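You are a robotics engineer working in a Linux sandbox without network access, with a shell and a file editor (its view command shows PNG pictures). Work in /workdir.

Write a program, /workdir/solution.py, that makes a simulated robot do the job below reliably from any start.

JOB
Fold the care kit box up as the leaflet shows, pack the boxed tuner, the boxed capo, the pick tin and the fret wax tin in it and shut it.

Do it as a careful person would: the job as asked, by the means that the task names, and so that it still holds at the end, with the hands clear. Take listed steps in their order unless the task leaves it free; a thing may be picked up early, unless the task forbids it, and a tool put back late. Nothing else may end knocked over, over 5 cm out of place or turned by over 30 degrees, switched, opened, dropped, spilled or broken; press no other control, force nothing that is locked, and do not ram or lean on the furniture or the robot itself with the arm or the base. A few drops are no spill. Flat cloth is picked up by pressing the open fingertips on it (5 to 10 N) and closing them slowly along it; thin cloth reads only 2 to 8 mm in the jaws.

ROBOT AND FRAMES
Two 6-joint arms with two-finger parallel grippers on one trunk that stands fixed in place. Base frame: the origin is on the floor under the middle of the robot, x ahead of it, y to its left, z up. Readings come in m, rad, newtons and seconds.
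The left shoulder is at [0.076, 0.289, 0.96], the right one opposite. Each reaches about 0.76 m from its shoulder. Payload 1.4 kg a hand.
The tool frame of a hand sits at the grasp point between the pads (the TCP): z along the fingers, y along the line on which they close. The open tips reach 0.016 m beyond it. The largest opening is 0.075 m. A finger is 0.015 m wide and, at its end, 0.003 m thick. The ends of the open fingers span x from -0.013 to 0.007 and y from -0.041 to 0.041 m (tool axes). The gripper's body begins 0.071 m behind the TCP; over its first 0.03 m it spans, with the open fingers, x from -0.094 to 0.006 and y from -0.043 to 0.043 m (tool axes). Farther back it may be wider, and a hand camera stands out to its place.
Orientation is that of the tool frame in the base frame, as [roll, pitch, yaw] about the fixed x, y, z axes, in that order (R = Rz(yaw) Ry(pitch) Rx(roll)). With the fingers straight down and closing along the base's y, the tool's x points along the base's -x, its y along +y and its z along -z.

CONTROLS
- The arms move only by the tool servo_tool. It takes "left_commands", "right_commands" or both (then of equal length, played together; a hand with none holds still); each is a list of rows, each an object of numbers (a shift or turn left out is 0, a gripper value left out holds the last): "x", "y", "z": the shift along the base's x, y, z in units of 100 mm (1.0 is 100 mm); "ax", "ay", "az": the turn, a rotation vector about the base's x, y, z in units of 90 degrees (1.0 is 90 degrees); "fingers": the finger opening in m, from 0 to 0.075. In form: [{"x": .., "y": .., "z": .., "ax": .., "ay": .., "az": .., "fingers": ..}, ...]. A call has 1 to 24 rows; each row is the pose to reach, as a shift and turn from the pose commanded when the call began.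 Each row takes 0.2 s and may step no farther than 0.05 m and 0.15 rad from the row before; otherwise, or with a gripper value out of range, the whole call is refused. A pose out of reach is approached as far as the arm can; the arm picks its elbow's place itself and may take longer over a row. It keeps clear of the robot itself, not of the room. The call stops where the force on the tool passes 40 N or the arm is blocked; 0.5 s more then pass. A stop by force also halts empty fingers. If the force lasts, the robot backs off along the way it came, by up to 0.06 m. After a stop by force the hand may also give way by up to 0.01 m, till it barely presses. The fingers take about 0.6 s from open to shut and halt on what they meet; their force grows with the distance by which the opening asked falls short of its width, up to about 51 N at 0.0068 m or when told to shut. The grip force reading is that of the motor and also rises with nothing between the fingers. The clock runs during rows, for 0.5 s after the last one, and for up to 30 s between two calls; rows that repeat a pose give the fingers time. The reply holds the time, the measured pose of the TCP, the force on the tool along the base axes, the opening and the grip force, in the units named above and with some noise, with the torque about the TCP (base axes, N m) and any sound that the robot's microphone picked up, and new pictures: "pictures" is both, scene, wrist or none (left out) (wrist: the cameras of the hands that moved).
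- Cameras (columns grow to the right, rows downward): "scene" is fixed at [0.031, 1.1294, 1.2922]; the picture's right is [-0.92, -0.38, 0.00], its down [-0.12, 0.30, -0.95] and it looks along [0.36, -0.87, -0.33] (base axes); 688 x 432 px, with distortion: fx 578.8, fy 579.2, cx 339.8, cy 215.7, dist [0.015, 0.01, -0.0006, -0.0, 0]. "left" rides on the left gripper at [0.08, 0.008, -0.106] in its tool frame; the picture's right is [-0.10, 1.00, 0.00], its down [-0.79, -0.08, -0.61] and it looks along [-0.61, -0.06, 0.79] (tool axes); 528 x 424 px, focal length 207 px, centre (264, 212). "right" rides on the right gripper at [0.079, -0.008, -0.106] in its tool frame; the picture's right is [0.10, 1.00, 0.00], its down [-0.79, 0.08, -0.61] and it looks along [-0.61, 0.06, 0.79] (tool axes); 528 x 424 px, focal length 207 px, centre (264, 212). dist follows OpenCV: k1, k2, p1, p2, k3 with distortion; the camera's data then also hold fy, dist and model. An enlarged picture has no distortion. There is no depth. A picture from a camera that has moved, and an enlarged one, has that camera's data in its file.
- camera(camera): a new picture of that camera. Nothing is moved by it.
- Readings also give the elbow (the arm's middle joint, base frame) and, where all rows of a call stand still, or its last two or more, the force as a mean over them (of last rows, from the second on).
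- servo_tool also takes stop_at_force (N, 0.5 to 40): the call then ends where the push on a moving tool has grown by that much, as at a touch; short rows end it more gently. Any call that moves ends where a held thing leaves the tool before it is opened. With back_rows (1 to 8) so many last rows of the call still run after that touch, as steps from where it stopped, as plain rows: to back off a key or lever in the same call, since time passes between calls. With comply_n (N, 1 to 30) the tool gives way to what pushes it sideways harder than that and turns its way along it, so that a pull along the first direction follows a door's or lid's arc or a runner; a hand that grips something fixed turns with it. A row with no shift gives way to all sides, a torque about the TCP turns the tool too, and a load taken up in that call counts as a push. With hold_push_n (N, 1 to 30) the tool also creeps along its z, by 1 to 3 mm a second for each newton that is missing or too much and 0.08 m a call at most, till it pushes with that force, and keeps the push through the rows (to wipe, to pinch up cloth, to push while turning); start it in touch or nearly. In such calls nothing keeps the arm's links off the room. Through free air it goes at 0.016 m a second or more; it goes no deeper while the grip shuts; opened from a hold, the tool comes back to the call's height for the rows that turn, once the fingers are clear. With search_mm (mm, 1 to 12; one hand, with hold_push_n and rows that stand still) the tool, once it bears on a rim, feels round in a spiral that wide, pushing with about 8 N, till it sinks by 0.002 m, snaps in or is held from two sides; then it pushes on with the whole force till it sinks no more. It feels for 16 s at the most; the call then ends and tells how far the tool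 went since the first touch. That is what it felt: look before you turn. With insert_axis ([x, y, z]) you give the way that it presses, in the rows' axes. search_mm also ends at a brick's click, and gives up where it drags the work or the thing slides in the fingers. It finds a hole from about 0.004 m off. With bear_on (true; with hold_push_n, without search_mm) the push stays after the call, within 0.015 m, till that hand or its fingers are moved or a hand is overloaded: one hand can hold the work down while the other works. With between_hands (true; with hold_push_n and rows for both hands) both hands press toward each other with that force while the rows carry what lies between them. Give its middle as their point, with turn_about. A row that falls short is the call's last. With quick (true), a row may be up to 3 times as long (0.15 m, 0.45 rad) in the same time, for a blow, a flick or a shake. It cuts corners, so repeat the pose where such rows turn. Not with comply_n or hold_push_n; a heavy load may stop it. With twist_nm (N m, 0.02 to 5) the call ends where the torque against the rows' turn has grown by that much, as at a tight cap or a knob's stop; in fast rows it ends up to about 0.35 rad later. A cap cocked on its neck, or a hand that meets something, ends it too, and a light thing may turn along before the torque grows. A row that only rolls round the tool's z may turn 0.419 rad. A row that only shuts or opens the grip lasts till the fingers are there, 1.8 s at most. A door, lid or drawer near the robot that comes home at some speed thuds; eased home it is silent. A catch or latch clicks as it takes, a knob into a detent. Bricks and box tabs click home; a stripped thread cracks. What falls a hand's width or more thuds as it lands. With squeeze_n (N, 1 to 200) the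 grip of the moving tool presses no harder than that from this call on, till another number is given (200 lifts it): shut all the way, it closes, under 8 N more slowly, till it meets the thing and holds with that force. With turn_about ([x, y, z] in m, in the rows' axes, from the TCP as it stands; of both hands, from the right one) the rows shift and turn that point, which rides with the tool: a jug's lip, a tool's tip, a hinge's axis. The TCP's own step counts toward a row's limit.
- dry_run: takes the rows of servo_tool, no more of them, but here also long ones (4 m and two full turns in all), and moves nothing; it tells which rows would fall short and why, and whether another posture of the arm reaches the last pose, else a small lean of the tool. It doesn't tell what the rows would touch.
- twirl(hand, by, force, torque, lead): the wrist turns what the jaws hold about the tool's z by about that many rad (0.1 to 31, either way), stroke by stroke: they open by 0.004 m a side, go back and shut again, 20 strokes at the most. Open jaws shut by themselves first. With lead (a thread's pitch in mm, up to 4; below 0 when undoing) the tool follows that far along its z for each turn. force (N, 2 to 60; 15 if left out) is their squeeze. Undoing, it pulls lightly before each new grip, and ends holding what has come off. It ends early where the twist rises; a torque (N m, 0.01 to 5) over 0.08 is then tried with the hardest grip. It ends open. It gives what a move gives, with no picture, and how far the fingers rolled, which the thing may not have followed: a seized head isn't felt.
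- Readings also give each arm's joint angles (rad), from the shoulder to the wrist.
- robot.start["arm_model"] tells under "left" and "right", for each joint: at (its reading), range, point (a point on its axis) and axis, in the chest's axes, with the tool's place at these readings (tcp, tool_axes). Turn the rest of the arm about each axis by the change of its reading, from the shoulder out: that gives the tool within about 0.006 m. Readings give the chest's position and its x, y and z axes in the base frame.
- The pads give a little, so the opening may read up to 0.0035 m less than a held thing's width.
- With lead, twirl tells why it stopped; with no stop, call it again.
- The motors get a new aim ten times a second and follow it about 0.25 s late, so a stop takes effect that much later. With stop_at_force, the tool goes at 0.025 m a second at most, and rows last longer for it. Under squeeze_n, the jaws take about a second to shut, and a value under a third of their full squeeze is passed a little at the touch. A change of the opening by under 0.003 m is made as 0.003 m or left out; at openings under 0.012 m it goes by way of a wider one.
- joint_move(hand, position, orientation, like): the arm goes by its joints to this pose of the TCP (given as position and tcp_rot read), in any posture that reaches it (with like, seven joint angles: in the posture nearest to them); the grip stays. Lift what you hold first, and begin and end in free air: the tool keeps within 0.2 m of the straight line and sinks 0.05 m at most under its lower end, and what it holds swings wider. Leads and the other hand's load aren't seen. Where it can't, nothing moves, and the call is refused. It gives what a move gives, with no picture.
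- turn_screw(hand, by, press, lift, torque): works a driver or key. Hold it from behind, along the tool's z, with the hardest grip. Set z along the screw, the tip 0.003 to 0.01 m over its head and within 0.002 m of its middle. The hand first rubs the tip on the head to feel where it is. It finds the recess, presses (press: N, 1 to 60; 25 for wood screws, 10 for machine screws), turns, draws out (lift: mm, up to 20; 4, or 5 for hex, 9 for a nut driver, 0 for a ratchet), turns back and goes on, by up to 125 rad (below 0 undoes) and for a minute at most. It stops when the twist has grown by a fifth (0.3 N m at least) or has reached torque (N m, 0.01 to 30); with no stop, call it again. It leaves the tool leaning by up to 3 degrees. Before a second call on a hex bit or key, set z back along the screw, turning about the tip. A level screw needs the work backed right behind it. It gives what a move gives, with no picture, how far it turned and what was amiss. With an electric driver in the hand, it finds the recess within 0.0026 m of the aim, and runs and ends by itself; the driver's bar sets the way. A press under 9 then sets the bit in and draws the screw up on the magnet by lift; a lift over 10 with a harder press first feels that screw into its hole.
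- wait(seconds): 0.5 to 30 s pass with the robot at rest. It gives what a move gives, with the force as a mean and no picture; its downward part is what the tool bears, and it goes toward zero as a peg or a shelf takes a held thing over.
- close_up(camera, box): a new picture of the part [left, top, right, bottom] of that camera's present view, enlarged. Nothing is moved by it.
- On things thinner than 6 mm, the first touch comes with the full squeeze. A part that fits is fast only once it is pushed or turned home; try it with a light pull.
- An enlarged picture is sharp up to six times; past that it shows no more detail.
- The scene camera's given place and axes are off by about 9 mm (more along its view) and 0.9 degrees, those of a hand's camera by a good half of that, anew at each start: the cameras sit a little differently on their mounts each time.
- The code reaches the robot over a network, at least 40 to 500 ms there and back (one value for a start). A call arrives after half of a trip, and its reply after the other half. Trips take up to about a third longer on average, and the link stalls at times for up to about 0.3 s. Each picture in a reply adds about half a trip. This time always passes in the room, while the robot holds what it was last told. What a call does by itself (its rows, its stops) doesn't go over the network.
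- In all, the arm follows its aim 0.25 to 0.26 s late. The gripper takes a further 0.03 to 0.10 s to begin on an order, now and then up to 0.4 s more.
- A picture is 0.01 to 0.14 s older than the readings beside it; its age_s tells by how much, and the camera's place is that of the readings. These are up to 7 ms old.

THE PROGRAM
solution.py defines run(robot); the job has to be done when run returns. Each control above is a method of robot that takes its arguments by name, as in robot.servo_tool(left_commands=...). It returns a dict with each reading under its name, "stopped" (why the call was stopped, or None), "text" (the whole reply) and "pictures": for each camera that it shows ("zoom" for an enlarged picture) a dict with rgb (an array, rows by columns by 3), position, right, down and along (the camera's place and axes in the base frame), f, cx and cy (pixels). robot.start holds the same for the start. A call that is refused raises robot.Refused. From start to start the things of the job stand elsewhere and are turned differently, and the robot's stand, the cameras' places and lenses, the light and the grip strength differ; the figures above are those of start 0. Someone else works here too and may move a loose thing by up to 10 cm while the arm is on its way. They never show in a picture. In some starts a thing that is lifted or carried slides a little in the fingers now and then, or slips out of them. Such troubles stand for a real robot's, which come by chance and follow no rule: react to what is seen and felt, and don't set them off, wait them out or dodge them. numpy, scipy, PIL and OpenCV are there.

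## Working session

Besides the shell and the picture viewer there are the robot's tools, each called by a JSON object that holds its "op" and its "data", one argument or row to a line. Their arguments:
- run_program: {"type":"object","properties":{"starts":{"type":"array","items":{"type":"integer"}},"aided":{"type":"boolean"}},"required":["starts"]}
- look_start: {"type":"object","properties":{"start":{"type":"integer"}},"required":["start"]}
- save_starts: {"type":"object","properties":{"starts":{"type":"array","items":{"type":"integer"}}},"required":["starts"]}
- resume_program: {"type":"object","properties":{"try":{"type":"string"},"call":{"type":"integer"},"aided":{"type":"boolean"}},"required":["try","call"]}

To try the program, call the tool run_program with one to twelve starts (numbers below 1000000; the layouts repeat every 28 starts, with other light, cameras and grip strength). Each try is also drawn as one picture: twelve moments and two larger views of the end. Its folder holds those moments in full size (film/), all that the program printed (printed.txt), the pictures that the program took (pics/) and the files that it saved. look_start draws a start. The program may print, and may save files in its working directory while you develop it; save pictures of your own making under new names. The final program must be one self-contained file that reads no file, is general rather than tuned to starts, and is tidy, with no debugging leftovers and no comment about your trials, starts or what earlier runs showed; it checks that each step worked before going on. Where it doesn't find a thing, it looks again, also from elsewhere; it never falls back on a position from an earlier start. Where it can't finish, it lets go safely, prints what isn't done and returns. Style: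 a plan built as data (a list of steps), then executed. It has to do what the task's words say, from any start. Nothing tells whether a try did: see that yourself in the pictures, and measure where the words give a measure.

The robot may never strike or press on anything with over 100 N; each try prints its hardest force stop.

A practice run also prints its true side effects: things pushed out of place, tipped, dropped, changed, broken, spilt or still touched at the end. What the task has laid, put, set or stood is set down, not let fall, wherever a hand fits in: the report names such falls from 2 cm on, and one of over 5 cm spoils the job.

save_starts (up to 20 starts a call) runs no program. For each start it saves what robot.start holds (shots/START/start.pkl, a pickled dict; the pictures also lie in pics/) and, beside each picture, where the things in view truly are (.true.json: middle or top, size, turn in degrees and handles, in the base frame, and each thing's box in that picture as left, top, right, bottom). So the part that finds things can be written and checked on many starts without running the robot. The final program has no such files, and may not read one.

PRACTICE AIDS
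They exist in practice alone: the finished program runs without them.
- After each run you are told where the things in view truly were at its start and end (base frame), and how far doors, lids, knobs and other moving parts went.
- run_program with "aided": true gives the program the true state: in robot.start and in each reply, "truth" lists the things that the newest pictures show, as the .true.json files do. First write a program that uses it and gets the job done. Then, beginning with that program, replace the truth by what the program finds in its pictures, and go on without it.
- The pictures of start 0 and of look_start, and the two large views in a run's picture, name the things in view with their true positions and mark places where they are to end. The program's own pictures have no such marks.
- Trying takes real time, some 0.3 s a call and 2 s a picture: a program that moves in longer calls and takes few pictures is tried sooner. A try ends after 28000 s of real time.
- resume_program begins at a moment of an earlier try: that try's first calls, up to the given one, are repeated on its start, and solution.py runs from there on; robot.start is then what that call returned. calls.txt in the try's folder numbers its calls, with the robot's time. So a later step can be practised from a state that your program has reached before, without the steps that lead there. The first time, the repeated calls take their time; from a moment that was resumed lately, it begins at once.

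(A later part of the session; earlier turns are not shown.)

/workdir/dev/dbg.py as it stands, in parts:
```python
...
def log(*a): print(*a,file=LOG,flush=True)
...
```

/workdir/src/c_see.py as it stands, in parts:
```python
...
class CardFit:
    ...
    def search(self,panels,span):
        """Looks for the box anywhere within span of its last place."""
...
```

{"op": "run_program", "data": {
  "starts": [1,3,4,6],
  "aided": true
}}

```text
start 1: the program ran to its end; ended at 2455 s after 876 calls; force stops 0; side effects: none; picture: runs/081_start1/film.png
truly, at the start (base frame, m): care kit box middle [0.377, 0.125, 0.754], turned -176.0 degrees; boxed tuner middle [0.451, 0.469, 0.764], turned 40.0 degrees; care kit box inside top [0.378, 0.123, 0.756], turned -176.0 degrees; boxed capo middle [0.269, 0.436, 0.762], turned -69.0 degrees; pick tin middle [0.527, -0.251, 0.761], turned -15.0 degrees; fret wax tin middle [0.404, -0.301, 0.762], turned -74.0 degrees; care kit box right front ear middle [0.26, 0.22, 0.754], turned to -0.0 degrees (shut 90.0, open 0.0); care kit box wall top middle [0.369, 0.253, 0.754], turned to -0.0 degrees (shut 90.0, open 0.0); care kit box front wall middle [0.371, 0.225, 0.754], turned to -0.0 degrees (shut 90.0, open 0.0); care kit box inner wall middle [0.367, 0.28, 0.754], turned to 0.0 degrees (shut 90.0, open 0.0); care kit box right side middle [0.267, 0.117, 0.754], turned to 0.0 degrees (shut 90.0, open 0.0); care kit box left front ear middle [0.481, 0.235, 0.754], turned to -0.0 degrees (shut 90.0, open 0.0); packing board middle [0.381, 0.078, 0.746], turned -86.0 degrees; care kit box left side middle [0.488, 0.132, 0.754], turned to 0.0 degrees (shut 90.0, open 0.0); care kit box right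 back ear middle [0.274, 0.017, 0.754], turned to 0.0 degrees (shut 90.0, open 0.0); care kit box back wall middle [0.384, 0.024, 0.754], turned to -0.0 degrees (shut 90.0, open 0.0)
truly, at the end (base frame, m): care kit box middle [0.397, 0.036, 0.754], turned -176.0 degrees; boxed tuner middle [0.359, 0.06, 0.767], turned 5.0 degrees; care kit box inside top [0.397, 0.034, 0.756], turned -176.0 degrees; boxed capo middle [0.433, 0.068, 0.765], turned -176.0 degrees; pick tin middle [0.366, -0.004, 0.764], turned 59.0 degrees; fret wax tin middle [0.436, 0.0, 0.765], turned 29.0 degrees; care kit box lid flap middle [0.412, -0.174, 0.904], turned to 62.0 degrees (shut 90.0, open 0.0); care kit box right lid wing middle [0.326, -0.123, 0.852], turned to 89.8 degrees (shut 90.0, open 0.0); care kit box lid middle [0.409, -0.128, 0.836], turned to 0.4 degrees (shut 90.0, open 0.0); teal t-shirt middle [0.558, -0.58, 0.772], its own corners (two of the hem, then the upper outer ends) [[0.479, -0.585, 0.741], [0.551, -0.576, 0.741], [0.608, -0.679, 0.741], [0.503, -0.504, 0.741]], the middle of its top edge [0.642, -0.603, 0.745], 20% lying open; care kit box wall top middle [0.391, 0.109, 0.803], turned to 77.6 degrees (shut 90.0, open 0.0); care kit box left lid wing middle [0.488, -0.111, 0.852], turned to 94.3 degrees (shut 90.0, open 0.0); yellow plug middle [0.335, 0.713, 0.747], turned 168.0 degrees; blue plug middle [0.365, 0.713, 0.747], turned 31.0 degrees; yellow plug middle [0.295, 0.713, 0.747], turned 119.0 degrees; care kit box front wall middle [0.391, 0.112, 0.779], turned to 89.5 degrees (shut 90.0, open 0.0)
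truly, parts that move: care kit box right front ear turns from 90 (shut) to 0 (open) degrees: -0 at the start, -1 to 140.2 on the way, 89.6 at the end; care kit box wall top turns from 90 (shut) to 0 (open) degrees: -0 at the start, -0 to 78.9 on the way, 77.6 at the end; care kit box front wall turns from 90 (shut) to 0 (open) degrees: -0 at the start, -0.6 to 90.6 on the way, 89.5 at the end; care kit box inner wall turns from 90 (shut) to 0 (open) degrees: 0 at the start, -0.1 to 127.8 on the way, 101.3 at the end; care kit box right side turns from 90 (shut) to 0 (open) degrees: 0 at the start, 0 to 133.8 on the way, 88.7 at the end; care kit box left front ear turns from 90 (shut) to 0 (open) degrees: -0 at the start, -1 to 139.2 on the way, 89.6 at the end; care kit box left side turns from 90 (shut) to 0 (open) degrees: 0 at the start, 0 to 134.2 on the way, 88.7 at the end; care kit box right back ear turns from 90 (shut) to 0 (open) degrees: 0 at the start, -0.2 to 143.1 on the way, 85 at the end
pack the fret wax tin: the fret wax tin does not stay in its place
pack the fret wax tin: the fret wax tin does not stay in its place
pack the fret wax tin: the fret wax tin does not stay in its place
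pack the fret wax tin: the fret wax tin does not stay in its place
pack the fret wax tin: the fret wax tin does not stay in its place
pack the fret wax tin: the fret wax tin does not stay in its place
FAILED 30 pack the fret wax tin
steps 30 calls 871 1335s ['slide the blank out x2', 'start the inner wall x2', 'start the near side x2', 'start the far side x2', 'fold the far back ear in x2', 'pack the fret wax tin x7']

start 3: the program ran to its end; ended at 1416 s after 606 calls; force stops 1, the hardest at 40 N; side effects: none; picture: runs/081_start3/film.png
truly, at the start (base frame, m): care kit box middle [0.392, 0.229, 0.754], turned 166.0 degrees; boxed tuner middle [0.483, 0.494, 0.764], turned -18.0 degrees; care kit box inside top [0.392, 0.227, 0.756], turned 166.0 degrees; boxed capo middle [0.207, 0.461, 0.762], turned 57.0 degrees; pick tin middle [0.43, -0.187, 0.761], turned -108.0 degrees; fret wax tin middle [0.479, -0.267, 0.762], turned 76.0 degrees; care kit box right front ear middle [0.31, 0.355, 0.754], turned to -0.0 degrees (shut 90.0, open 0.0); care kit box right side middle [0.285, 0.256, 0.754], turned to -0.0 degrees (shut 90.0, open 0.0); care kit box front wall middle [0.417, 0.326, 0.754], turned to -0.0 degrees (shut 90.0, open 0.0); care kit box wall top middle [0.424, 0.353, 0.754], turned to 0.0 degrees (shut 90.0, open 0.0); care kit box right back ear middle [0.26, 0.159, 0.754], turned to 0.0 degrees (shut 90.0, open 0.0); care kit box inner wall middle [0.43, 0.379, 0.754], turned to 0.0 degrees (shut 90.0, open 0.0); care kit box back wall middle [0.367, 0.131, 0.754], turned to -0.0 degrees (shut 90.0, open 0.0); packing board middle [0.359, 0.115, 0.746], turned -89.0 degrees; care kit box left front ear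 middle [0.524, 0.301, 0.754], turned to -0.0 degrees (shut 90.0, open 0.0); care kit box left side middle [0.499, 0.201, 0.754], turned to -0.0 degrees (shut 90.0, open 0.0)
truly, at the end (base frame, m): care kit box middle [0.351, 0.03, 0.755], turned 175.0 degrees; boxed tuner middle [0.484, 0.495, 0.764], turned -18.0 degrees; boxed capo middle [0.208, 0.462, 0.762], turned 57.0 degrees; pick tin middle [0.435, -0.336, 0.748], turned -124.0 degrees; fret wax tin middle [0.354, -0.333, 0.749], turned 76.0 degrees; care kit box lid flap middle [0.327, -0.256, 0.755], turned to 0.1 degrees (shut 90.0, open 0.0); teal t-shirt middle [0.558, -0.531, 0.772], its own corners (two of the hem, then the upper outer ends) [[0.479, -0.535, 0.741], [0.551, -0.527, 0.741], [0.607, -0.629, 0.741], [0.503, -0.454, 0.741]], the middle of its top edge [0.642, -0.553, 0.745], 20% lying open; care kit box inner wall middle [0.36, 0.146, 0.791], turned to 75.4 degrees (shut 90.0, open 0.0); care kit box lid middle [0.335, -0.165, 0.754], turned to 0.6 degrees (shut 90.0, open 0.0); care kit box wall top middle [0.361, 0.156, 0.768], turned to 31.4 degrees (shut 90.0, open 0.0); care kit box left lid wing middle [0.434, -0.177, 0.755], turned to 0.3 degrees (shut 90.0, open 0.0); care kit box right lid wing middle [0.235, -0.16, 0.755], turned to 0.3 degrees (shut 90.0, open 0.0); care kit box front wall middle [0.359, 0.13, 0.76], turned to 13.0 degrees (shut 90.0, open 0.0); care kit box right front ear middle [0.288, 0.117, 0.787], turned to 74.0 degrees (shut 90.0, open 0.0); packing board middle [0.359, 0.116, 0.746], turned -90.0 degrees; care kit box left front ear middle [0.419, 0.101, 0.783], turned to 83.6 degrees (shut 90.0, open 0.0)
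truly, parts that move: care kit box right front ear turns from 90 (shut) to 0 (open) degrees: -0 at the start, -1.3 to 144.3 on the way, 74 at the end; care kit box right side turns from 90 (shut) to 0 (open) degrees: -0 at the start, -0 to 134.5 on the way, 67.5 at the end; care kit box front wall turns from 90 (shut) to 0 (open) degrees: -0 at the start, -0.3 to 90.7 on the way, 13 at the end; care kit box wall top turns from 90 (shut) to 0 (open) degrees: 0 at the start, -0.3 to 62.3 on the way, 31.4 at the end; care kit box right back ear turns from 90 (shut) to 0 (open) degrees: 0 at the start, -0.7 to 145.2 on the way, 85.2 at the end; care kit box inner wall turns from 90 (shut) to 0 (open) degrees: 0 at the start, -0.1 to 139.6 on the way, 75.4 at the end; care kit box back wall turns from 90 (shut) to 0 (open) degrees: -0 at the start, -3.7 to 0.3 on the way, -0.9 at the end; care kit box left front ear turns from 90 (shut) to 0 (open) degrees: -0 at the start, -1.3 to 141.3 on the way, 83.6 at the end
roll the front wall over: stopped in row 2 (left hand): the force on the tool passed its limit at 40 N (the readings are from after the stop); the commanded pose is now the measured one
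FAILED 16 roll the front wall over
steps 16 calls 603 895s ['slide the blank out x2', 'start the inner wall x2', 'start the near side x2', 'roll the front wall over x5']

start 4: the program ran to its end; ended at 1967 s after 801 calls; force stops 0; side effects: none; picture: runs/081_start4/film.png
truly, at the start (base frame, m): care kit box middle [0.508, 0.005, 0.754], turned -179.0 degrees; boxed tuner middle [0.541, 0.225, 0.764], turned 91.0 degrees; care kit box inside top [0.508, 0.003, 0.756], turned -179.0 degrees; boxed capo middle [0.375, 0.206, 0.762], turned -156.0 degrees; pick tin middle [0.473, -0.445, 0.757], turned -27.0 degrees; fret wax tin middle [0.572, -0.45, 0.756], turned 114.0 degrees; care kit box right lid wing middle [0.41, -0.196, 0.754], turned to 0.0 degrees (shut 90.0, open 0.0); care kit box right back ear middle [0.399, -0.097, 0.754], turned to 0.0 degrees (shut 90.0, open 0.0); care kit box right front ear middle [0.397, 0.106, 0.754], turned to -0.0 degrees (shut 90.0, open 0.0); care kit box right side middle [0.398, 0.004, 0.754], turned to 0.0 degrees (shut 90.0, open 0.0); care kit box lid middle [0.51, -0.192, 0.754], turned to 0.0 degrees (shut 90.0, open 0.0); care kit box back wall middle [0.509, -0.096, 0.754], turned to -0.0 degrees (shut 90.0, open 0.0); care kit box lid flap middle [0.511, -0.282, 0.754], turned to 0.0 degrees (shut 90.0, open 0.0); packing board middle [0.509, -0.042, 0.746], turned -89.0 degrees; care kit box front wall middle [0.507, 0.106, 0.754], turned to -0.0 degrees (shut 90.0, open 0.0); care kit box wall top middle [0.507, 0.133, 0.754], turned to 0.0 degrees (shut 90.0, open 0.0)
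truly, at the end (base frame, m): care kit box middle [0.43, 0.017, 0.754], turned 177.0 degrees; boxed tuner middle [0.412, 0.401, 0.751], turned -151.0 degrees; care kit box inside top [0.43, 0.016, 0.756], turned 177.0 degrees; boxed capo middle [0.513, 0.448, 0.749], turned -150.0 degrees; pick tin middle [0.473, -0.449, 0.756], turned -26.0 degrees; fret wax tin middle [0.572, -0.453, 0.755], turned 115.0 degrees; care kit box lid flap middle [0.417, -0.196, 0.903], turned to 58.3 degrees (shut 90.0, open 0.0); red plug middle [0.375, 0.613, 0.747], turned 13.0 degrees; red plug middle [0.415, 0.613, 0.747], turned 171.0 degrees; yellow plug middle [0.445, 0.613, 0.747], turned 119.0 degrees; care kit box right lid wing middle [0.341, -0.133, 0.851], turned to 94.9 degrees (shut 90.0, open 0.0); care kit box lid middle [0.42, -0.147, 0.835], turned to 0.4 degrees (shut 90.0, open 0.0); yellow plug middle [0.485, 0.613, 0.747], turned 168.0 degrees; blue plug middle [0.515, 0.613, 0.747], turned 31.0 degrees; care kit box left lid wing middle [0.502, -0.142, 0.851], turned to 93.0 degrees (shut 90.0, open 0.0); blue plug middle [0.555, 0.613, 0.747], turned 170.0 degrees
truly, parts that move: care kit box right lid wing turns from 90 (shut) to 0 (open) degrees: 0 at the start, 0 to 159.1 on the way, 94.9 at the end; care kit box right back ear turns from 90 (shut) to 0 (open) degrees: 0 at the start, -0.7 to 139.9 on the way, 84.7 at the end; care kit box right front ear turns from 90 (shut) to 0 (open) degrees: -0 at the start, -1.1 to 132.8 on the way, 89.8 at the end; care kit box right side turns from 90 (shut) to 0 (open) degrees: 0 at the start, 0 to 134.3 on the way, 88.6 at the end; care kit box lid turns from 90 (shut) to 0 (open) degrees: 0 at the start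, -0.5 to 9.8 on the way, 0.4 at the end; care kit box back wall turns from 90 (shut) to 0 (open) degrees: -0 at the start, -4 to 42.2 on the way, 42.2 at the end; care kit box lid flap turns from 90 (shut) to 0 (open) degrees: 0 at the start, 0 to 106 on the way, 58.3 at the end; care kit box front wall turns from 90 (shut) to 0 (open) degrees: -0 at the start, -0.3 to 90.7 on the way, 89.5 at the end
pack the boxed tuner: the boxed tuner does not stay in its place
pack the boxed tuner: the boxed tuner does not stay in its place
pack the boxed tuner: the boxed tuner does not stay in its place
pack the boxed tuner: the boxed tuner does not stay in its place
pack the boxed tuner: the boxed tuner does not stay in its place
pack the boxed tuner: the boxed tuner does not stay in its place
pack the boxed tuner: the boxed tuner does not stay in its place
FAILED 27 pack the boxed tuner
steps 27 calls 799 1141s ['start the inner wall x3', 'start the near side x2', 'start the far side x2', 'fold the far back ear in x2', 'slide the box out x2', 'pack the boxed tuner x7']

start 6: the program ran to its end; ended at 1596 s after 645 calls; force stops 1, the hardest at 40 N; side effects: none; picture: runs/081_start6/film.png
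truly, at the start (base frame, m): care kit box middle [0.482, 0.173, 0.754], turned -180.0 degrees; boxed tuner middle [0.607, 0.393, 0.764], turned 104.0 degrees; care kit box inside top [0.482, 0.171, 0.756], turned -180.0 degrees; boxed capo middle [0.357, 0.394, 0.762], turned 31.0 degrees; pick tin middle [0.365, -0.225, 0.761], turned -85.0 degrees; fret wax tin middle [0.614, -0.212, 0.762], turned -57.0 degrees; care kit box right lid wing middle [0.384, -0.027, 0.754], turned to 0.0 degrees (shut 90.0, open 0.0); care kit box right back ear middle [0.373, 0.072, 0.754], turned to 0.0 degrees (shut 90.0, open 0.0); care kit box right front ear middle [0.371, 0.274, 0.754], turned to -0.0 degrees (shut 90.0, open 0.0); care kit box right side middle [0.372, 0.172, 0.754], turned to 0.0 degrees (shut 90.0, open 0.0); care kit box lid middle [0.484, -0.024, 0.754], turned to 0.0 degrees (shut 90.0, open 0.0); care kit box lid flap middle [0.485, -0.115, 0.754], turned to 0.0 degrees (shut 90.0, open 0.0); care kit box back wall middle [0.483, 0.072, 0.754], turned to -0.0 degrees (shut 90.0, open 0.0); care kit box front wall middle [0.482, 0.273, 0.754], turned to -0.0 degrees (shut 90.0, open 0.0); care kit box wall top middle [0.481, 0.301, 0.754], turned to -0.0 degrees (shut 90.0, open 0.0); care kit box inner wall middle [0.481, 0.328, 0.754], turned to 0.0 degrees (shut 90.0, open 0.0)
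truly, at the end (base frame, m): care kit box middle [0.409, 0.055, 0.755], turned -177.0 degrees; boxed tuner middle [0.476, 0.464, 0.764], turned -150.0 degrees; care kit box inside top [0.409, 0.053, 0.756], turned -177.0 degrees; boxed capo middle [0.356, 0.469, 0.762], turned 30.0 degrees; pick tin middle [0.435, -0.328, 0.748], turned -100.0 degrees; fret wax tin middle [0.357, -0.327, 0.749], turned -72.0 degrees; care kit box lid flap middle [0.422, -0.232, 0.755], turned to 0.3 degrees (shut 90.0, open 0.0); care kit box right lid wing middle [0.337, -0.148, 0.773], turned to 94.0 degrees (shut 90.0, open 0.0); care kit box wall top middle [0.406, 0.128, 0.803], turned to 79.8 degrees (shut 90.0, open 0.0); care kit box front wall middle [0.405, 0.132, 0.779], turned to 89.5 degrees (shut 90.0, open 0.0); care kit box lid middle [0.418, -0.141, 0.754], turned to 0.1 degrees (shut 90.0, open 0.0); care kit box inner wall middle [0.406, 0.125, 0.78], turned to 99.2 degrees (shut 90.0, open 0.0); care kit box left lid wing middle [0.518, -0.14, 0.758], turned to 9.9 degrees (shut 90.0, open 0.0); teal t-shirt middle [0.658, -0.53, 0.772], its own corners (two of the hem, then the upper outer ends) [[0.579, -0.535, 0.741], [0.651, -0.526, 0.741], [0.708, -0.629, 0.741], [0.603, -0.454, 0.741]], the middle of its top edge [0.742, -0.553, 0.745], 20% lying open; packing board middle [0.483, 0.126, 0.746], turned -90.0 degrees; care kit box right side middle [0.322, 0.051, 0.779], turned to 88.7 degrees (shut 90.0, open 0.0)
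truly, parts that move: care kit box right lid wing turns from 90 (shut) to 0 (open) degrees: 0 at the start, 0 to 158.8 on the way, 94 at the end; care kit box right back ear turns from 90 (shut) to 0 (open) degrees: 0 at the start, -0.4 to 143.2 on the way, 83.9 at the end; care kit box right front ear turns from 90 (shut) to 0 (open) degrees: -0 at the start, -1.3 to 139.6 on the way, 89.6 at the end; care kit box right side turns from 90 (shut) to 0 (open) degrees: 0 at the start, 0 to 134.2 on the way, 88.7 at the end; care kit box lid turns from 90 (shut) to 0 (open) degrees: 0 at the start, -0.2 to 1.4 on the way, 0.1 at the end; care kit box lid flap turns from 90 (shut) to 0 (open) degrees: 0 at the start, 0 to 0.3 on the way, 0.3 at the end; care kit box back wall turns from 90 (shut) to 0 (open) degrees: -0 at the start, -1.8 to 0.3 on the way, -0.1 at the end; care kit box front wall turns from 90 (shut) to 0 (open) degrees: -0 at the start, -0.5 to 90.6 on the way, 89.5 at the end
start the far wing: stopped in row 2 (right hand): the force on the tool passed its limit at 40 N (the readings are from after the stop); the commanded pose is now the measured one
FAILED 22 fold the far wing up
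steps 22 calls 640 950s ['slide the blank out x2', 'start the inner wall x2', 'start the near side x2', 'start the far side x2', 'fold the far back ear in x2', 'slide the box out x2', 'start the near wing x2', 'slide the box home x2', 'start the far wing x2', 'fold the far wing up x4']
```

```bash
cd /workdir; cat > sm <<'E'
#!/bin/bash
# sm RUN : one line per step
python3 - $1 <<'P'
import sys,glob,re
for d in sorted(glob.glob(f'/workdir/runs/{sys.argv[1]}*')):
    print('==',d.split('/')[-1],end=''); 
    for l in open(d+'/log.txt'):
        l=l.rstrip()
        if l.startswith('    #') or ' confirm [' in l or ('spot' in l and 'False' in l): continue
        if re.match(r'\d+ \w',l): print(' |'+l.split()[0]+':',end='')
        elif ' measure ' in l:
            w=l.split(); e=re.search(r'\[(.*?)\]',l).group(1); big=max(abs(int(x)) for x in e.split(','))>4
            print(' '+('' if w[2]=='True' else 'NOFIT ')+(f'[{e}]'.replace(' ','') if big else '')+(','.join(x for x in w if '=' in x) or '.')+('!@'+w[0] if 'WRONG' in l or big else ''),end='')
        elif ' spot ' in l:
            m=re.findall(r'\[(.*?)\]',l); e=max(abs(float(x)) for x in m[2].split()) if len(m)>2 else 0
            print(' s'+(f'({l.split()[0]} err {e:.0f})' if e>7 else ''),end='')
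        else: print(' <'+l.strip()[:110]+'>',end='')
    print()
P
E
chmod +x sm; ./sm 081
```

```text
== 081_start1 |0: . |1: s(25 err 8) s(25 err 8) s s |2: s s s s |3: . . |4: I=7/7 I=20/22 |5: N=7/8 N=23/25 |6: N=82/79 |7: |8: F=15/20 F=30/34 |9: F=77/79 |10: F=66/69,FF=85/82 |11: N=76/72,NF=84/83 |12: F=62/64,FB=66/66 F=71/68,FB=79/84 |13: N=74/72,NB=180/85!@297 |14: F=79/80 |15: N=78/79 |16: <>> 393 heard click, click> W=92/90,T=87/78,I=102/101 |17: . |18: NW=22/24 |19: NW=91/90 |20: |21: FW=23/25 |22: FW=96/94 |23: LF=23/24 |24: LF=67/62 |25: B=20/21 |26: B=44/43 |27: s(578 err 9) s(588 err 9) |28: s(591 err 8) s |29: s s |30: s s s s s <TROUBLE 636 Trouble('the fret wax tin does not stay in its place')> . s s s s s <TROUBLE 666 Trouble('the fret wax tin does not stay in its place')> . s s s s s <TROUBLE 696 Trouble('the fret wax tin does not stay in its place')> . s s s s s s(738 err 11) s(744 err 11) s s s(780 err 22) s(787 err 12) <TROUBLE 787 Trouble('the fret wax tin does not stay in its place')> . s(800 err 11) s(806 err 11) s s(823 err 12) s(829 err 11) <TROUBLE 829 Trouble('the fret wax tin does not stay in its place')> . s(842 err 11) s(848 err 11) s(854 err 11) s(860 err 11) s <TROUBLE 871 Trouble('the fret wax tin does not stay in its place')>
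== 081_start3 |0: . |1: s s s s(26 err 8) |2: s s s s |3: <f 63 r False want [  70. -370.   -0.] is [  69. -370.   -2.] [3. 3. 6.]> <f 63 l False want [  11. -153.   -0.] is [   4. -146.    2.] [ 4.  8. 21.]> . . |4: I=16/17 I=29/31 |5: N=16/17 N=26/27 |6: [5,2,0]N=81/80!@163 |7: |8: [5,0,0]F=14/21!@182 |9: [7,1,1]F=76/80!@204 <pose cheated> |10: F=69/72,FF=85/84 |11: N=75/73,NF=86/85 |12: [7,0,0]F=66/68,FB=85/85!@252 <pose cheated> |13: N=74/72,NB=180/86!@271 |14: [6,0,0]F=78/80!@283 |15: N=80/80 |16: [5,-1,0]W=51/53,T=33/34,I=79/79!@363 <TROUBLE 418 Trouble('stopped in row 2 (left hand): the force on the tool passed its limit at 40 N (the reading> W=52/20,N=81/66,NF=87/69!@426 <f 471 l False want [38. 73. 52.] is [37. 69. 29.] [-15.  -3.  31.]> W=24/20,T=17/35,I=101/83,NF=72/84!@480 <f 533 l False want [38. 70. 49.] is [37. 66. 25.] [-14.  -9.  33.]> W=24/16,T=6/31,I=63/75!@542 <f 594 l False want [36. 70. 49.] is [36. 67. 26.] [-15.  -9.  31.]> W=16/13,T=35/31,I=40/75,NF=84/74!@603
== 081_start4 |0: . |1: s(25 err 10) s(25 err 8) s(25 err 8) s |2: s(27 err 12) s(39 err 10) s(41 err 11) s(51 err 12) |3: . |4: I=1/-0 I=9/10 I=18/20 |5: N=5/6 N=20/21 |6: N=84/79 |7: . |8: F=15/17 F=26/31 |9: [5,0,0]F=74/77!@236 |10: [6,1,0]F=65/67,FF=87/83!@250 |11: N=77/74,NF=81/78 |12: F=61/62,FB=65/66 F=64/65,FB=83/84 |13: N=76/73,NB=80/82 |14: [5,-1,0]F=75/77!@327 |15: N=82/80 |16: <>> 402 heard click, click> [5,-2,0]W=82/90,T=90/79,I=99/100!@413 |17: T=91/79!@428 FF=83/90!@443 |18: NW=20/21 |19: NW=97/95 |20: . |21: FW=24/26 |22: FW=90/93 |23: LF=23/26 |24: LF=56/58 |25: B=21/20 |26: B=44/42 |27: s(617 err 11) s(621 err 11) s(625 err 11) s(629 err 12) s(633 err 10) <TROUBLE 633 Trouble('the boxed tuner does not stay in its place')> . s(644 err 11) s(648 err 11) s(652 err 11) s(656 err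 11) s(660 err 10) <TROUBLE 660 Trouble('the boxed tuner does not stay in its place')> . s(671 err 11) s(675 err 11) s(679 err 11) s(683 err 11) s(687 err 11) <TROUBLE 687 Trouble('the boxed tuner does not stay in its place')> . s(698 err 10) s(702 err 11) s(706 err 11) s(710 err 11) s(714 err 11) <TROUBLE 714 Trouble('the boxed tuner does not stay in its place')> . s(726 err 11) s(730 err 11) s(734 err 11) s(738 err 11) s(742 err 10) <TROUBLE 742 Trouble('the boxed tuner does not stay in its place')> FF=83/90!@749 s(754 err 10) s(758 err 11) s(762 err 11) s(766 err 11) s(770 err 11) <TROUBLE 770 Trouble('the boxed tuner does not stay in its place')> . s(783 err 11) s(787 err 11) s(791 err 10) s(795 err 11) s(799 err 11) <TROUBLE 799 Trouble('the boxed tuner does not stay in its place')>
== 081_start6 |0: . |1: s s s s |2: s s s s s s s s s |3: . . |4: I=14/16 I=28/31 |5: N=13/14 N=21/24 |6: N=84/79 |7: . |8: F=16/18 F=23/27 |9: F=74/77 |10: F=66/69,FF=87/86 |11: N=76/73,NF=84/82 |12: F=60/62,FB=65/65 F=64/65,FB=80/83 |13: N=75/72,NB=81/85 |14: F=76/78 |15: N=81/80 |16: <>> 406 heard click, click> W=92/90,T=87/80,I=102/99 |17: [16,2,-3]F=96/89!@430 <pose cheated> . |18: NW=14/16 NW=28/30 |19: NW=96/94 |20: <f 506 r False want [ -83. -193.   -0.] is [ -73. -192.    0.] [ 5. -3.  9.]> <f 506 l False want [-72.  31.  -0.] is [-52.  25.   3.] [ 9.  1. 20.]> [-21,3,-1].!@513 <pose cheated> <f 522 r False want [ -27. -200.   -0.] is [ -18. -199.    1.] [ 4. -0.  5.]> <f 522 l False want [-29.  25.  -0.] is [-17.  21.   2.] [ 6.  2. 20.]> T=66/80!@529 |21: <TROUBLE 538 Trouble('stopped in row 2 (right hand): the force on the tool passed its limit at 40 N (the readin> FW=-1/0 [-2,-5,0]FW=24/26!@561 |22: FW=12/12 FW=11/11 FW=11/10 FW=10/10 FW=9/10
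```

```bash
cd /workdir && wc -l src/* && cat src/a_math.py src/b_card.py
```

```text
   97 src/a_math.py
  108 src/b_card.py
  221 src/c_see.py
  137 src/d_rig.py
  162 src/e_job.py
  291 src/f_fold.py
  138 src/g_pack.py
   57 src/h_plan.py
 1211 total
"""Folds the care kit box, packs the four goods in it and shuts it."""
import heapq
import itertools
from collections import namedtuple
import cv2
import numpy as np
from scipy.spatial import ConvexHull
from scipy.spatial.distance import cdist
from scipy.spatial.transform import Rotation,Slerp
SIDE={'left':1,'right':-1}
OTHER={'left':'right','right':'left'}
X,Y,Z=np.eye(3)
DOWN=np.diag([-1.,1.,-1.])
TABLE_Z=0.74
BOARD_Z=0.753
BOARD_HALF=np.array([0.17,0.39])
HALF=0.0015
TIP=0.016
OPEN=0.075
class Trouble(Exception):
    """A step could not be done."""
def vec(*a): return np.array(a,float)
def cos(degrees): return np.cos(np.radians(degrees))
def sin(degrees): return np.sin(np.radians(degrees))
def corners(*values): return np.array(list(itertools.product(*values)),float)
def unit(v): return v/np.linalg.norm(v)
def rot(v):
    """Rotation matrix of a rotation vector."""
    x,y,z=v; a=(x*x+y*y+z*z)**0.5
    if a<1e-12: return np.eye(3)
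    K=np.array([[0,-z,y],[z,0,-x],[-y,x,0]])/a
    return np.eye(3)+np.sin(a)*K+(1-np.cos(a))*K@K
def turn(axis,degrees): return rot(np.asarray(axis)*np.radians(degrees))
def rotvec(R): return Rotation.from_matrix(R).as_rotvec()
def heading(direction): return np.degrees(np.arctan2(direction[1],direction[0]))
def hand_axes(yaw,lean_x=0,lean_y=0):
    """Fingers down, yawed about the vertical, the wrist leaning so many degrees toward +x and +y."""
    return rot(np.radians([-lean_y,lean_x,0]))@turn(Z,yaw)@DOWN
def solve(residuals,x,sigma,scale,prior=0,rounds=3):
    """Robust Gauss-Newton fit with a Gaussian prior; gives the parameters, residuals and standard deviations."""
    for _ in range(rounds):
        r=residuals(x); J=np.array([(residuals(x+d)-r)*1e3 for d in np.diag(sigma)*1e-3]).T
        w=1/(1+(r/scale)**2)**2/scale**2; H=J.T@(J*w[:,None])+np.eye(len(x))
        x=x-sigma*np.linalg.solve(H,J.T@(w*r)+(x-prior)/sigma)
    return x,residuals(x),np.sqrt(np.diag(np.linalg.inv(H)))*sigma
JOINT_LOW=vec(-2.583,-1.535,0.035,-1.535,0.035,-2.059)
JOINT_HIGH=vec(3.019,2.059,3.054,1.535,3.106,2.059)
WRIST=vec(-0.044,0,-0.1663)
STIFF=vec(300,345,350,25,14,14)
GIVE=vec(0.28,0.46,0.24,0.18,0.05,0.23)
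FLEX=vec(0.001,0.0012,0.0016,0.0125,0.022,0.01)
DEAD=np.radians([0.15,0.35,0.35,0.45,0.45,0.5])
def inverse(h,p,R):
    """Joint angles for a tool pose, and how far they stay from the arm's limits."""
    s=SIDE[h]; W=p+R@WRIST-vec(0.06,0.3*s,0.96); a=np.arctan2(W[1],W[0]); M=rot(-a*Z)@R@DOWN
    tilt=-np.arcsin(np.clip(M[1,2],-1,1)); pitch=np.arctan2(M[0,2],M[2,2]); roll=np.arctan2(M[1,0],M[1,1])
    u=np.hypot(W[0],W[1])-0.02+0.074*np.sin(pitch); v=W[2]+0.074*np.cos(pitch)
    upper,fore=0.264,np.hypot(0.245,0.06); d=np.hypot(u,v)
    bend=np.arccos(np.clip((d*d-upper**2-fore**2)/(2*upper*fore),-1,1))
    shoulder=np.arctan2(u,v)-np.arctan2(fore*np.sin(bend),upper+fore*np.cos(bend)); elbow=bend+np.arctan2(0.06,0.245)
    q=vec(-s*a,shoulder,elbow,pitch-shoulder-elbow+np.pi,np.pi/2+s*tilt,s*roll)
    return q,min(np.min(q-JOINT_LOW),np.min(JOINT_HIGH-q),(upper+fore-d)*10)
def chain(h,q):
    """Tool pose, and the joints' axes and places, at these joint angles."""
    s=SIDE[h]; A=rot(-s*q[0]*Z); foot=vec(0.06,0.3*s,0.96); shoulder=foot+A[:,0]*0.02
    elbow=shoulder+A@rot(q[1]*Y)[:,2]*0.264; knuckle=elbow+A@rot((q[1]+q[2]-np.pi/2)*Y)@[0.245,0,0.06]
    B=A@rot((q[1]+q[2]+q[3]-np.pi)*Y); wrist=knuckle-B[:,2]*0.074
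    C=B@rot(s*(q[4]-np.pi/2)*X); R=C@rot(s*q[5]*Z)@DOWN
    return wrist-R@WRIST,R,np.array([-s*Z,A[:,1],A[:,1],A[:,1],s*B[:,0],s*C[:,2]]),np.array([foot,shoulder,elbow,knuckle,wrist,wrist])
def torques(h,q,force,at):
    """Joint torques of a force at a point given in tool axes."""
    p,R,axes,joints=chain(h,q)
    return np.sum(axes*np.cross(p+R@at-joints,force),1)
def weight_torques(h,q):
    """Joint torques of the arm's own weight."""
    p,R,axes,j=chain(h,q); out=np.zeros(6)
    for last,mass,at in((2,1.4,(j[1]+j[2])/2),(3,1.0,(j[2]+j[3])/2),(3,0.45,j[3]),(4,0.4,j[4]),(6,0.8,p+R@[-0.03,0,-0.1])):
        out[:last]+=np.sum(axes*np.cross(at-j,-9.81*mass*Z),1)[:last]
    return out
class Arm:
    """How an arm's true pose differs from its readings: joint offsets, a shift, and its camera's mount and lens."""
    SIGMA=np.r_[0.01,0.012,0.012,0.05,0.03,0.045,0.014,0.005,0.005,[0.004]*3,[0.007]*3,0.005]
    PRIOR=np.r_[0,-0.017,0,0.02,0,0,0.008,np.zeros(8),0.004]
    def __init__(self,h): self.h=h; self.x=self.PRIOR.copy(); self.board_tint=vec(0,-0.12)
    def bent(self,q,command):
        """Joint angles with the give under the arm's weight and under the load that the servo error tells."""
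        e=q-command
        return q+FLEX*weight_torques(self.h,q)+GIVE*(e-np.clip(e,-DEAD,DEAD))
    def pose(self,bent,x=None):
        x=self.x if x is None else x
        p,R=chain(self.h,bent+x[:6])[:2]
        return p+x[6:9],R
    def aim(self,p,R,force,at):
        """Joint readings at which the tool truly stands at p, R, and the commands for it to exert the force there."""
        q,margin=inverse(self.h,p-self.x[6:9],R); lead=torques(self.h,q,force,at)/STIFF
        q=q-self.x[:6]-FLEX*weight_torques(self.h,q)+GIVE*lead
        return q,q+lead,margin
def both_sides(points): return list(points)+[(-x,y) for x,y in reversed(points)]
class Panel:
    """A flat part of the blank; its outline is in the axes of the unfolded blank."""
    def __init__(self,parent,crease,outward,outline):
        self.parent=parent; self.outline=np.c_[np.array(outline)/1000,np.zeros(len(outline))]
        self.crease=vec(*crease,0)/1000; self.outward=vec(*outward,0); self.axis=np.cross(self.outward,Z)
        points,normals=[],[]
        for a,b in zip(self.outline,np.roll(self.outline,-1,0)):
            n=int(np.linalg.norm(b-a)/0.005)
            points+=[a+(b-a)*(i+0.5)/n for i in range(n)]; normals+=[unit(np.cross(b-a,Z))]*n
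        self.points,self.normals=np.array(points),np.array(normals)
        self.bounds=ConvexHull(self.outline[:,:2]).equations
    def covers(self,points,margin=0.0): return (points[:,:2]@self.bounds[:,:2].T+self.bounds[:,2]<margin).all(1)
def make_panels():
    """The blank in mm: x across it, y toward the front wall, origin in the middle of the base."""
    P={'base':Panel(None,(0,0),(0,1),both_sides([(86.5,-76.6),(86.5,76.5)])),
       'W':Panel('base',(0,76.5),(0,1),both_sides([(86.8,76.5),(86.8,124.6)])),
       'T':Panel('W',(0,124.6),(0,1),both_sides([(83,124.6),(83,131.6)])),
       'I':Panel('T',(0,131.6),(0,1),both_sides([(81.7,131.6),(81.7,177),(64,177),(62,180),(31,180),(29,177)])),
       'B':Panel('base',(0,-76.6),(0,-1),both_sides([(86.5,-124.6),(86.5,-76.6)])),
       'L':Panel('B',(0,-124.6),(0,-1),both_sides([(83,-268),(83,-124.6)])),
       'LF':Panel('L',(0,-267.8),(0,-1),both_sides([(65.5,-307.8),(77.5,-267.8)]))}
    wing=[(82,-261.5),(122,-246),(122,-174.5),(113.6,-158.3),(106.3,-146.3),(98,-137.7),(90,-132.7),(82,-131.3)]
    for n,s in(('F',1),('N',-1)):
        def mirrored(points,s=s): return [(s*x,y) for x,y in points][::s]
        P[n]=Panel('base',(s*86.5,0),(s,0),mirrored([(86.5,-73.6),(134.4,-73.6),(134.4,73.6),(86.5,73.6)]))
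        P[n+'F']=Panel(n,(0,73.2),(0,1),mirrored([(89.5,73.2),(132.5,73.2),(132.5,113.5),(122,133.1),(89.5,133.1)]))
        P[n+'B']=Panel(n,(0,-73.2),(0,-1),mirrored([(89.5,-129.3),(122.5,-129.3),(132.5,-109),(132.5,-73.2),(89.5,-73.2)]))
        P[n+'W']=Panel('L',(s*82,0),(s,0),mirrored(wing))
    return P
PANELS=make_panels()
def panel_frames(R,t,angles):
    """For every panel, the rotation and shift from the unfolded blank's axes into the room."""
    frames={'base':(R,t)}
    for name,panel in PANELS.items():
        if panel.parent:
            R,t=frames[panel.parent]; fold=turn(panel.axis,angles.get(name,0))
            frames[name]=(R@fold,t+R@(panel.crease-fold@panel.crease))
    return frames
def placed(frames,names,points):
    out=np.empty_like(points)
    for name in set(names):
        k=names==name; out[k]=points[k]@frames[name][0].T+frames[name][1]
    return out
def flat_outline():
    """Points and normals of the flat blank's outline, at the board's level."""
    points=np.concatenate([panel.points for panel in PANELS.values()]); normals=np.concatenate([panel.normals for panel in PANELS.values()])
    outer=~np.any([panel.covers(points+normals*0.008,0.002) for panel in PANELS.values()],0)
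    return points[outer][::3]+Z*BOARD_Z,normals[outer][::3]
class Swing:
    """The plane in which a flap turns, so many mm along its crease."""
    def __init__(self,frames,name,along):
        panel=PANELS[name]; R,t=frames[panel.parent]
        self.origin=t+R@(panel.crease+np.abs(panel.axis)*along/1000); self.out,self.up,self.axis=R@panel.outward,R[:,2],R@panel.axis
    def ray(self,angle): return self.out*cos(angle)+self.up*sin(angle)
    def way(self,angle): return self.ray(angle+90)
    def back(self,angle,radius): return self.origin+self.ray(angle)*radius-self.way(angle)*HALF
class Board:
    """The packing board, which lies on the table."""
    def __init__(self,x,y,yaw): self.yaw,self.R,self.t=yaw,turn(Z,yaw),vec(x,y,0)
    def local(self,points): return (points-self.t)@self.R
    def beyond(self,points):
        """How far points lie outside the board's edge; below zero over the board."""
        return np.max(np.abs(self.local(points)[...,:2])-BOARD_HALF,-1)
    def level(self,points,margin=0.0): return np.where(self.beyond(points)<margin,BOARD_Z,TABLE_Z)
    def leaflet_gap(self,balls):
        """How far the balls stay from the place behind the board where the leaflet leans."""
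        x,y,z=self.local(balls[:,:3]).T
        return np.min(np.maximum(0.18+0.45*(z-TABLE_Z)-0.9*x,np.abs(y)-0.25)-balls[:,3])
    def outline(self,camera):
        """Points and normals of the board's edge as a camera sees it, in the board's axes."""
        along=np.linspace(-0.95,0.95,20); eye=self.local(camera.t); points,normals=[],[]
        for normal in(X,-X,Y,-Y):
            edge=(normal+np.outer(along,np.cross(Z,normal)))*vec(*BOARD_HALF,0)
            points.append(edge+Z*(TABLE_Z if (eye-edge[0])@normal>0 else BOARD_Z)); normals+=[normal]*len(along)
        return np.concatenate(points),np.array(normals)
    def rests(self,point,solid):
        """Heights and tips with which a solid can rest here: on the board, on the table, or leaning on the edge."""
        local=self.local(point); k=np.argmax(np.abs(local[:2])-BOARD_HALF); out=self.R[:,k]*np.sign(local[k])
        beyond,reach,high=self.beyond(point),np.max(solid@out),np.max(solid[:,2])
        if beyond<0.005: yield BOARD_Z+high,np.eye(3)
        if beyond>reach-0.005: yield TABLE_Z+high,np.eye(3)
        if -0.002<beyond<reach+0.006:
            slope=min(0.6,(BOARD_Z-TABLE_Z)/(reach+max(0,beyond-0.3*high)))
            yield TABLE_Z+reach*slope+high*np.sqrt(1-slope**2),rot(np.cross(Z,out)*np.arcsin(slope))
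class Good:
    """One of the things to pack: its size in mm, how much a tint speaks for it, and its pose once it has been seen."""
    def __init__(self,name,size,colour):
        self.name,self.half,self.colour=name,vec(*size)/2000,colour; self.round=size[0]==size[1]; self.p,self.R=None,np.eye(3)
        ring=[(cos(a),sin(a)) for a in range(0,360,10)] if self.round else corners((1,-1),(1,-1))
        self.solid=np.array([(x,y,z) for x,y in ring for z in(1,-1)])*self.half
        self.radius=np.hypot(*self.solid[0,:2])
    def points(self): return self.p+self.solid@self.R.T
    def postures(self):
        """Ways for the good to lie on a level top, and how unlikely they are."""
        yaws=[turn(Z,a) for a in range(0,180,30)]
        if self.round: return [(0,np.eye(3))]+[(0.5,yaw@turn(X,90)) for yaw in yaws]
        return [(0,yaw) for yaw in yaws]+[(0.5,yaw@turn(axis,90)) for yaw in yaws for axis in(X,Y)]
    def gap(self,balls):
        local=np.abs((balls[:,:3]-self.p)@self.R)
        if self.round: local=np.c_[np.hypot(local[:,0],local[:,1]),np.zeros(len(local)),local[:,2]]
        return np.min(np.linalg.norm(np.maximum(local-self.half,0),axis=1)-balls[:,3])
def make_goods():
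    goods=[Good('boxed tuner',(60,42,22),lambda red,blue:np.minimum(blue,-1.5*red)/0.2),
           Good('boxed capo',(66,36,18),lambda red,blue:(red+0.8*blue)/0.2),
           Good('pick tin',(48,48,17),lambda red,blue:(-blue-0.22)/0.2),
           Good('fret wax tin',(44,44,18),lambda red,blue:(-red-np.maximum(blue,0))/0.13)]
    return {good.name:good for good in goods}
```

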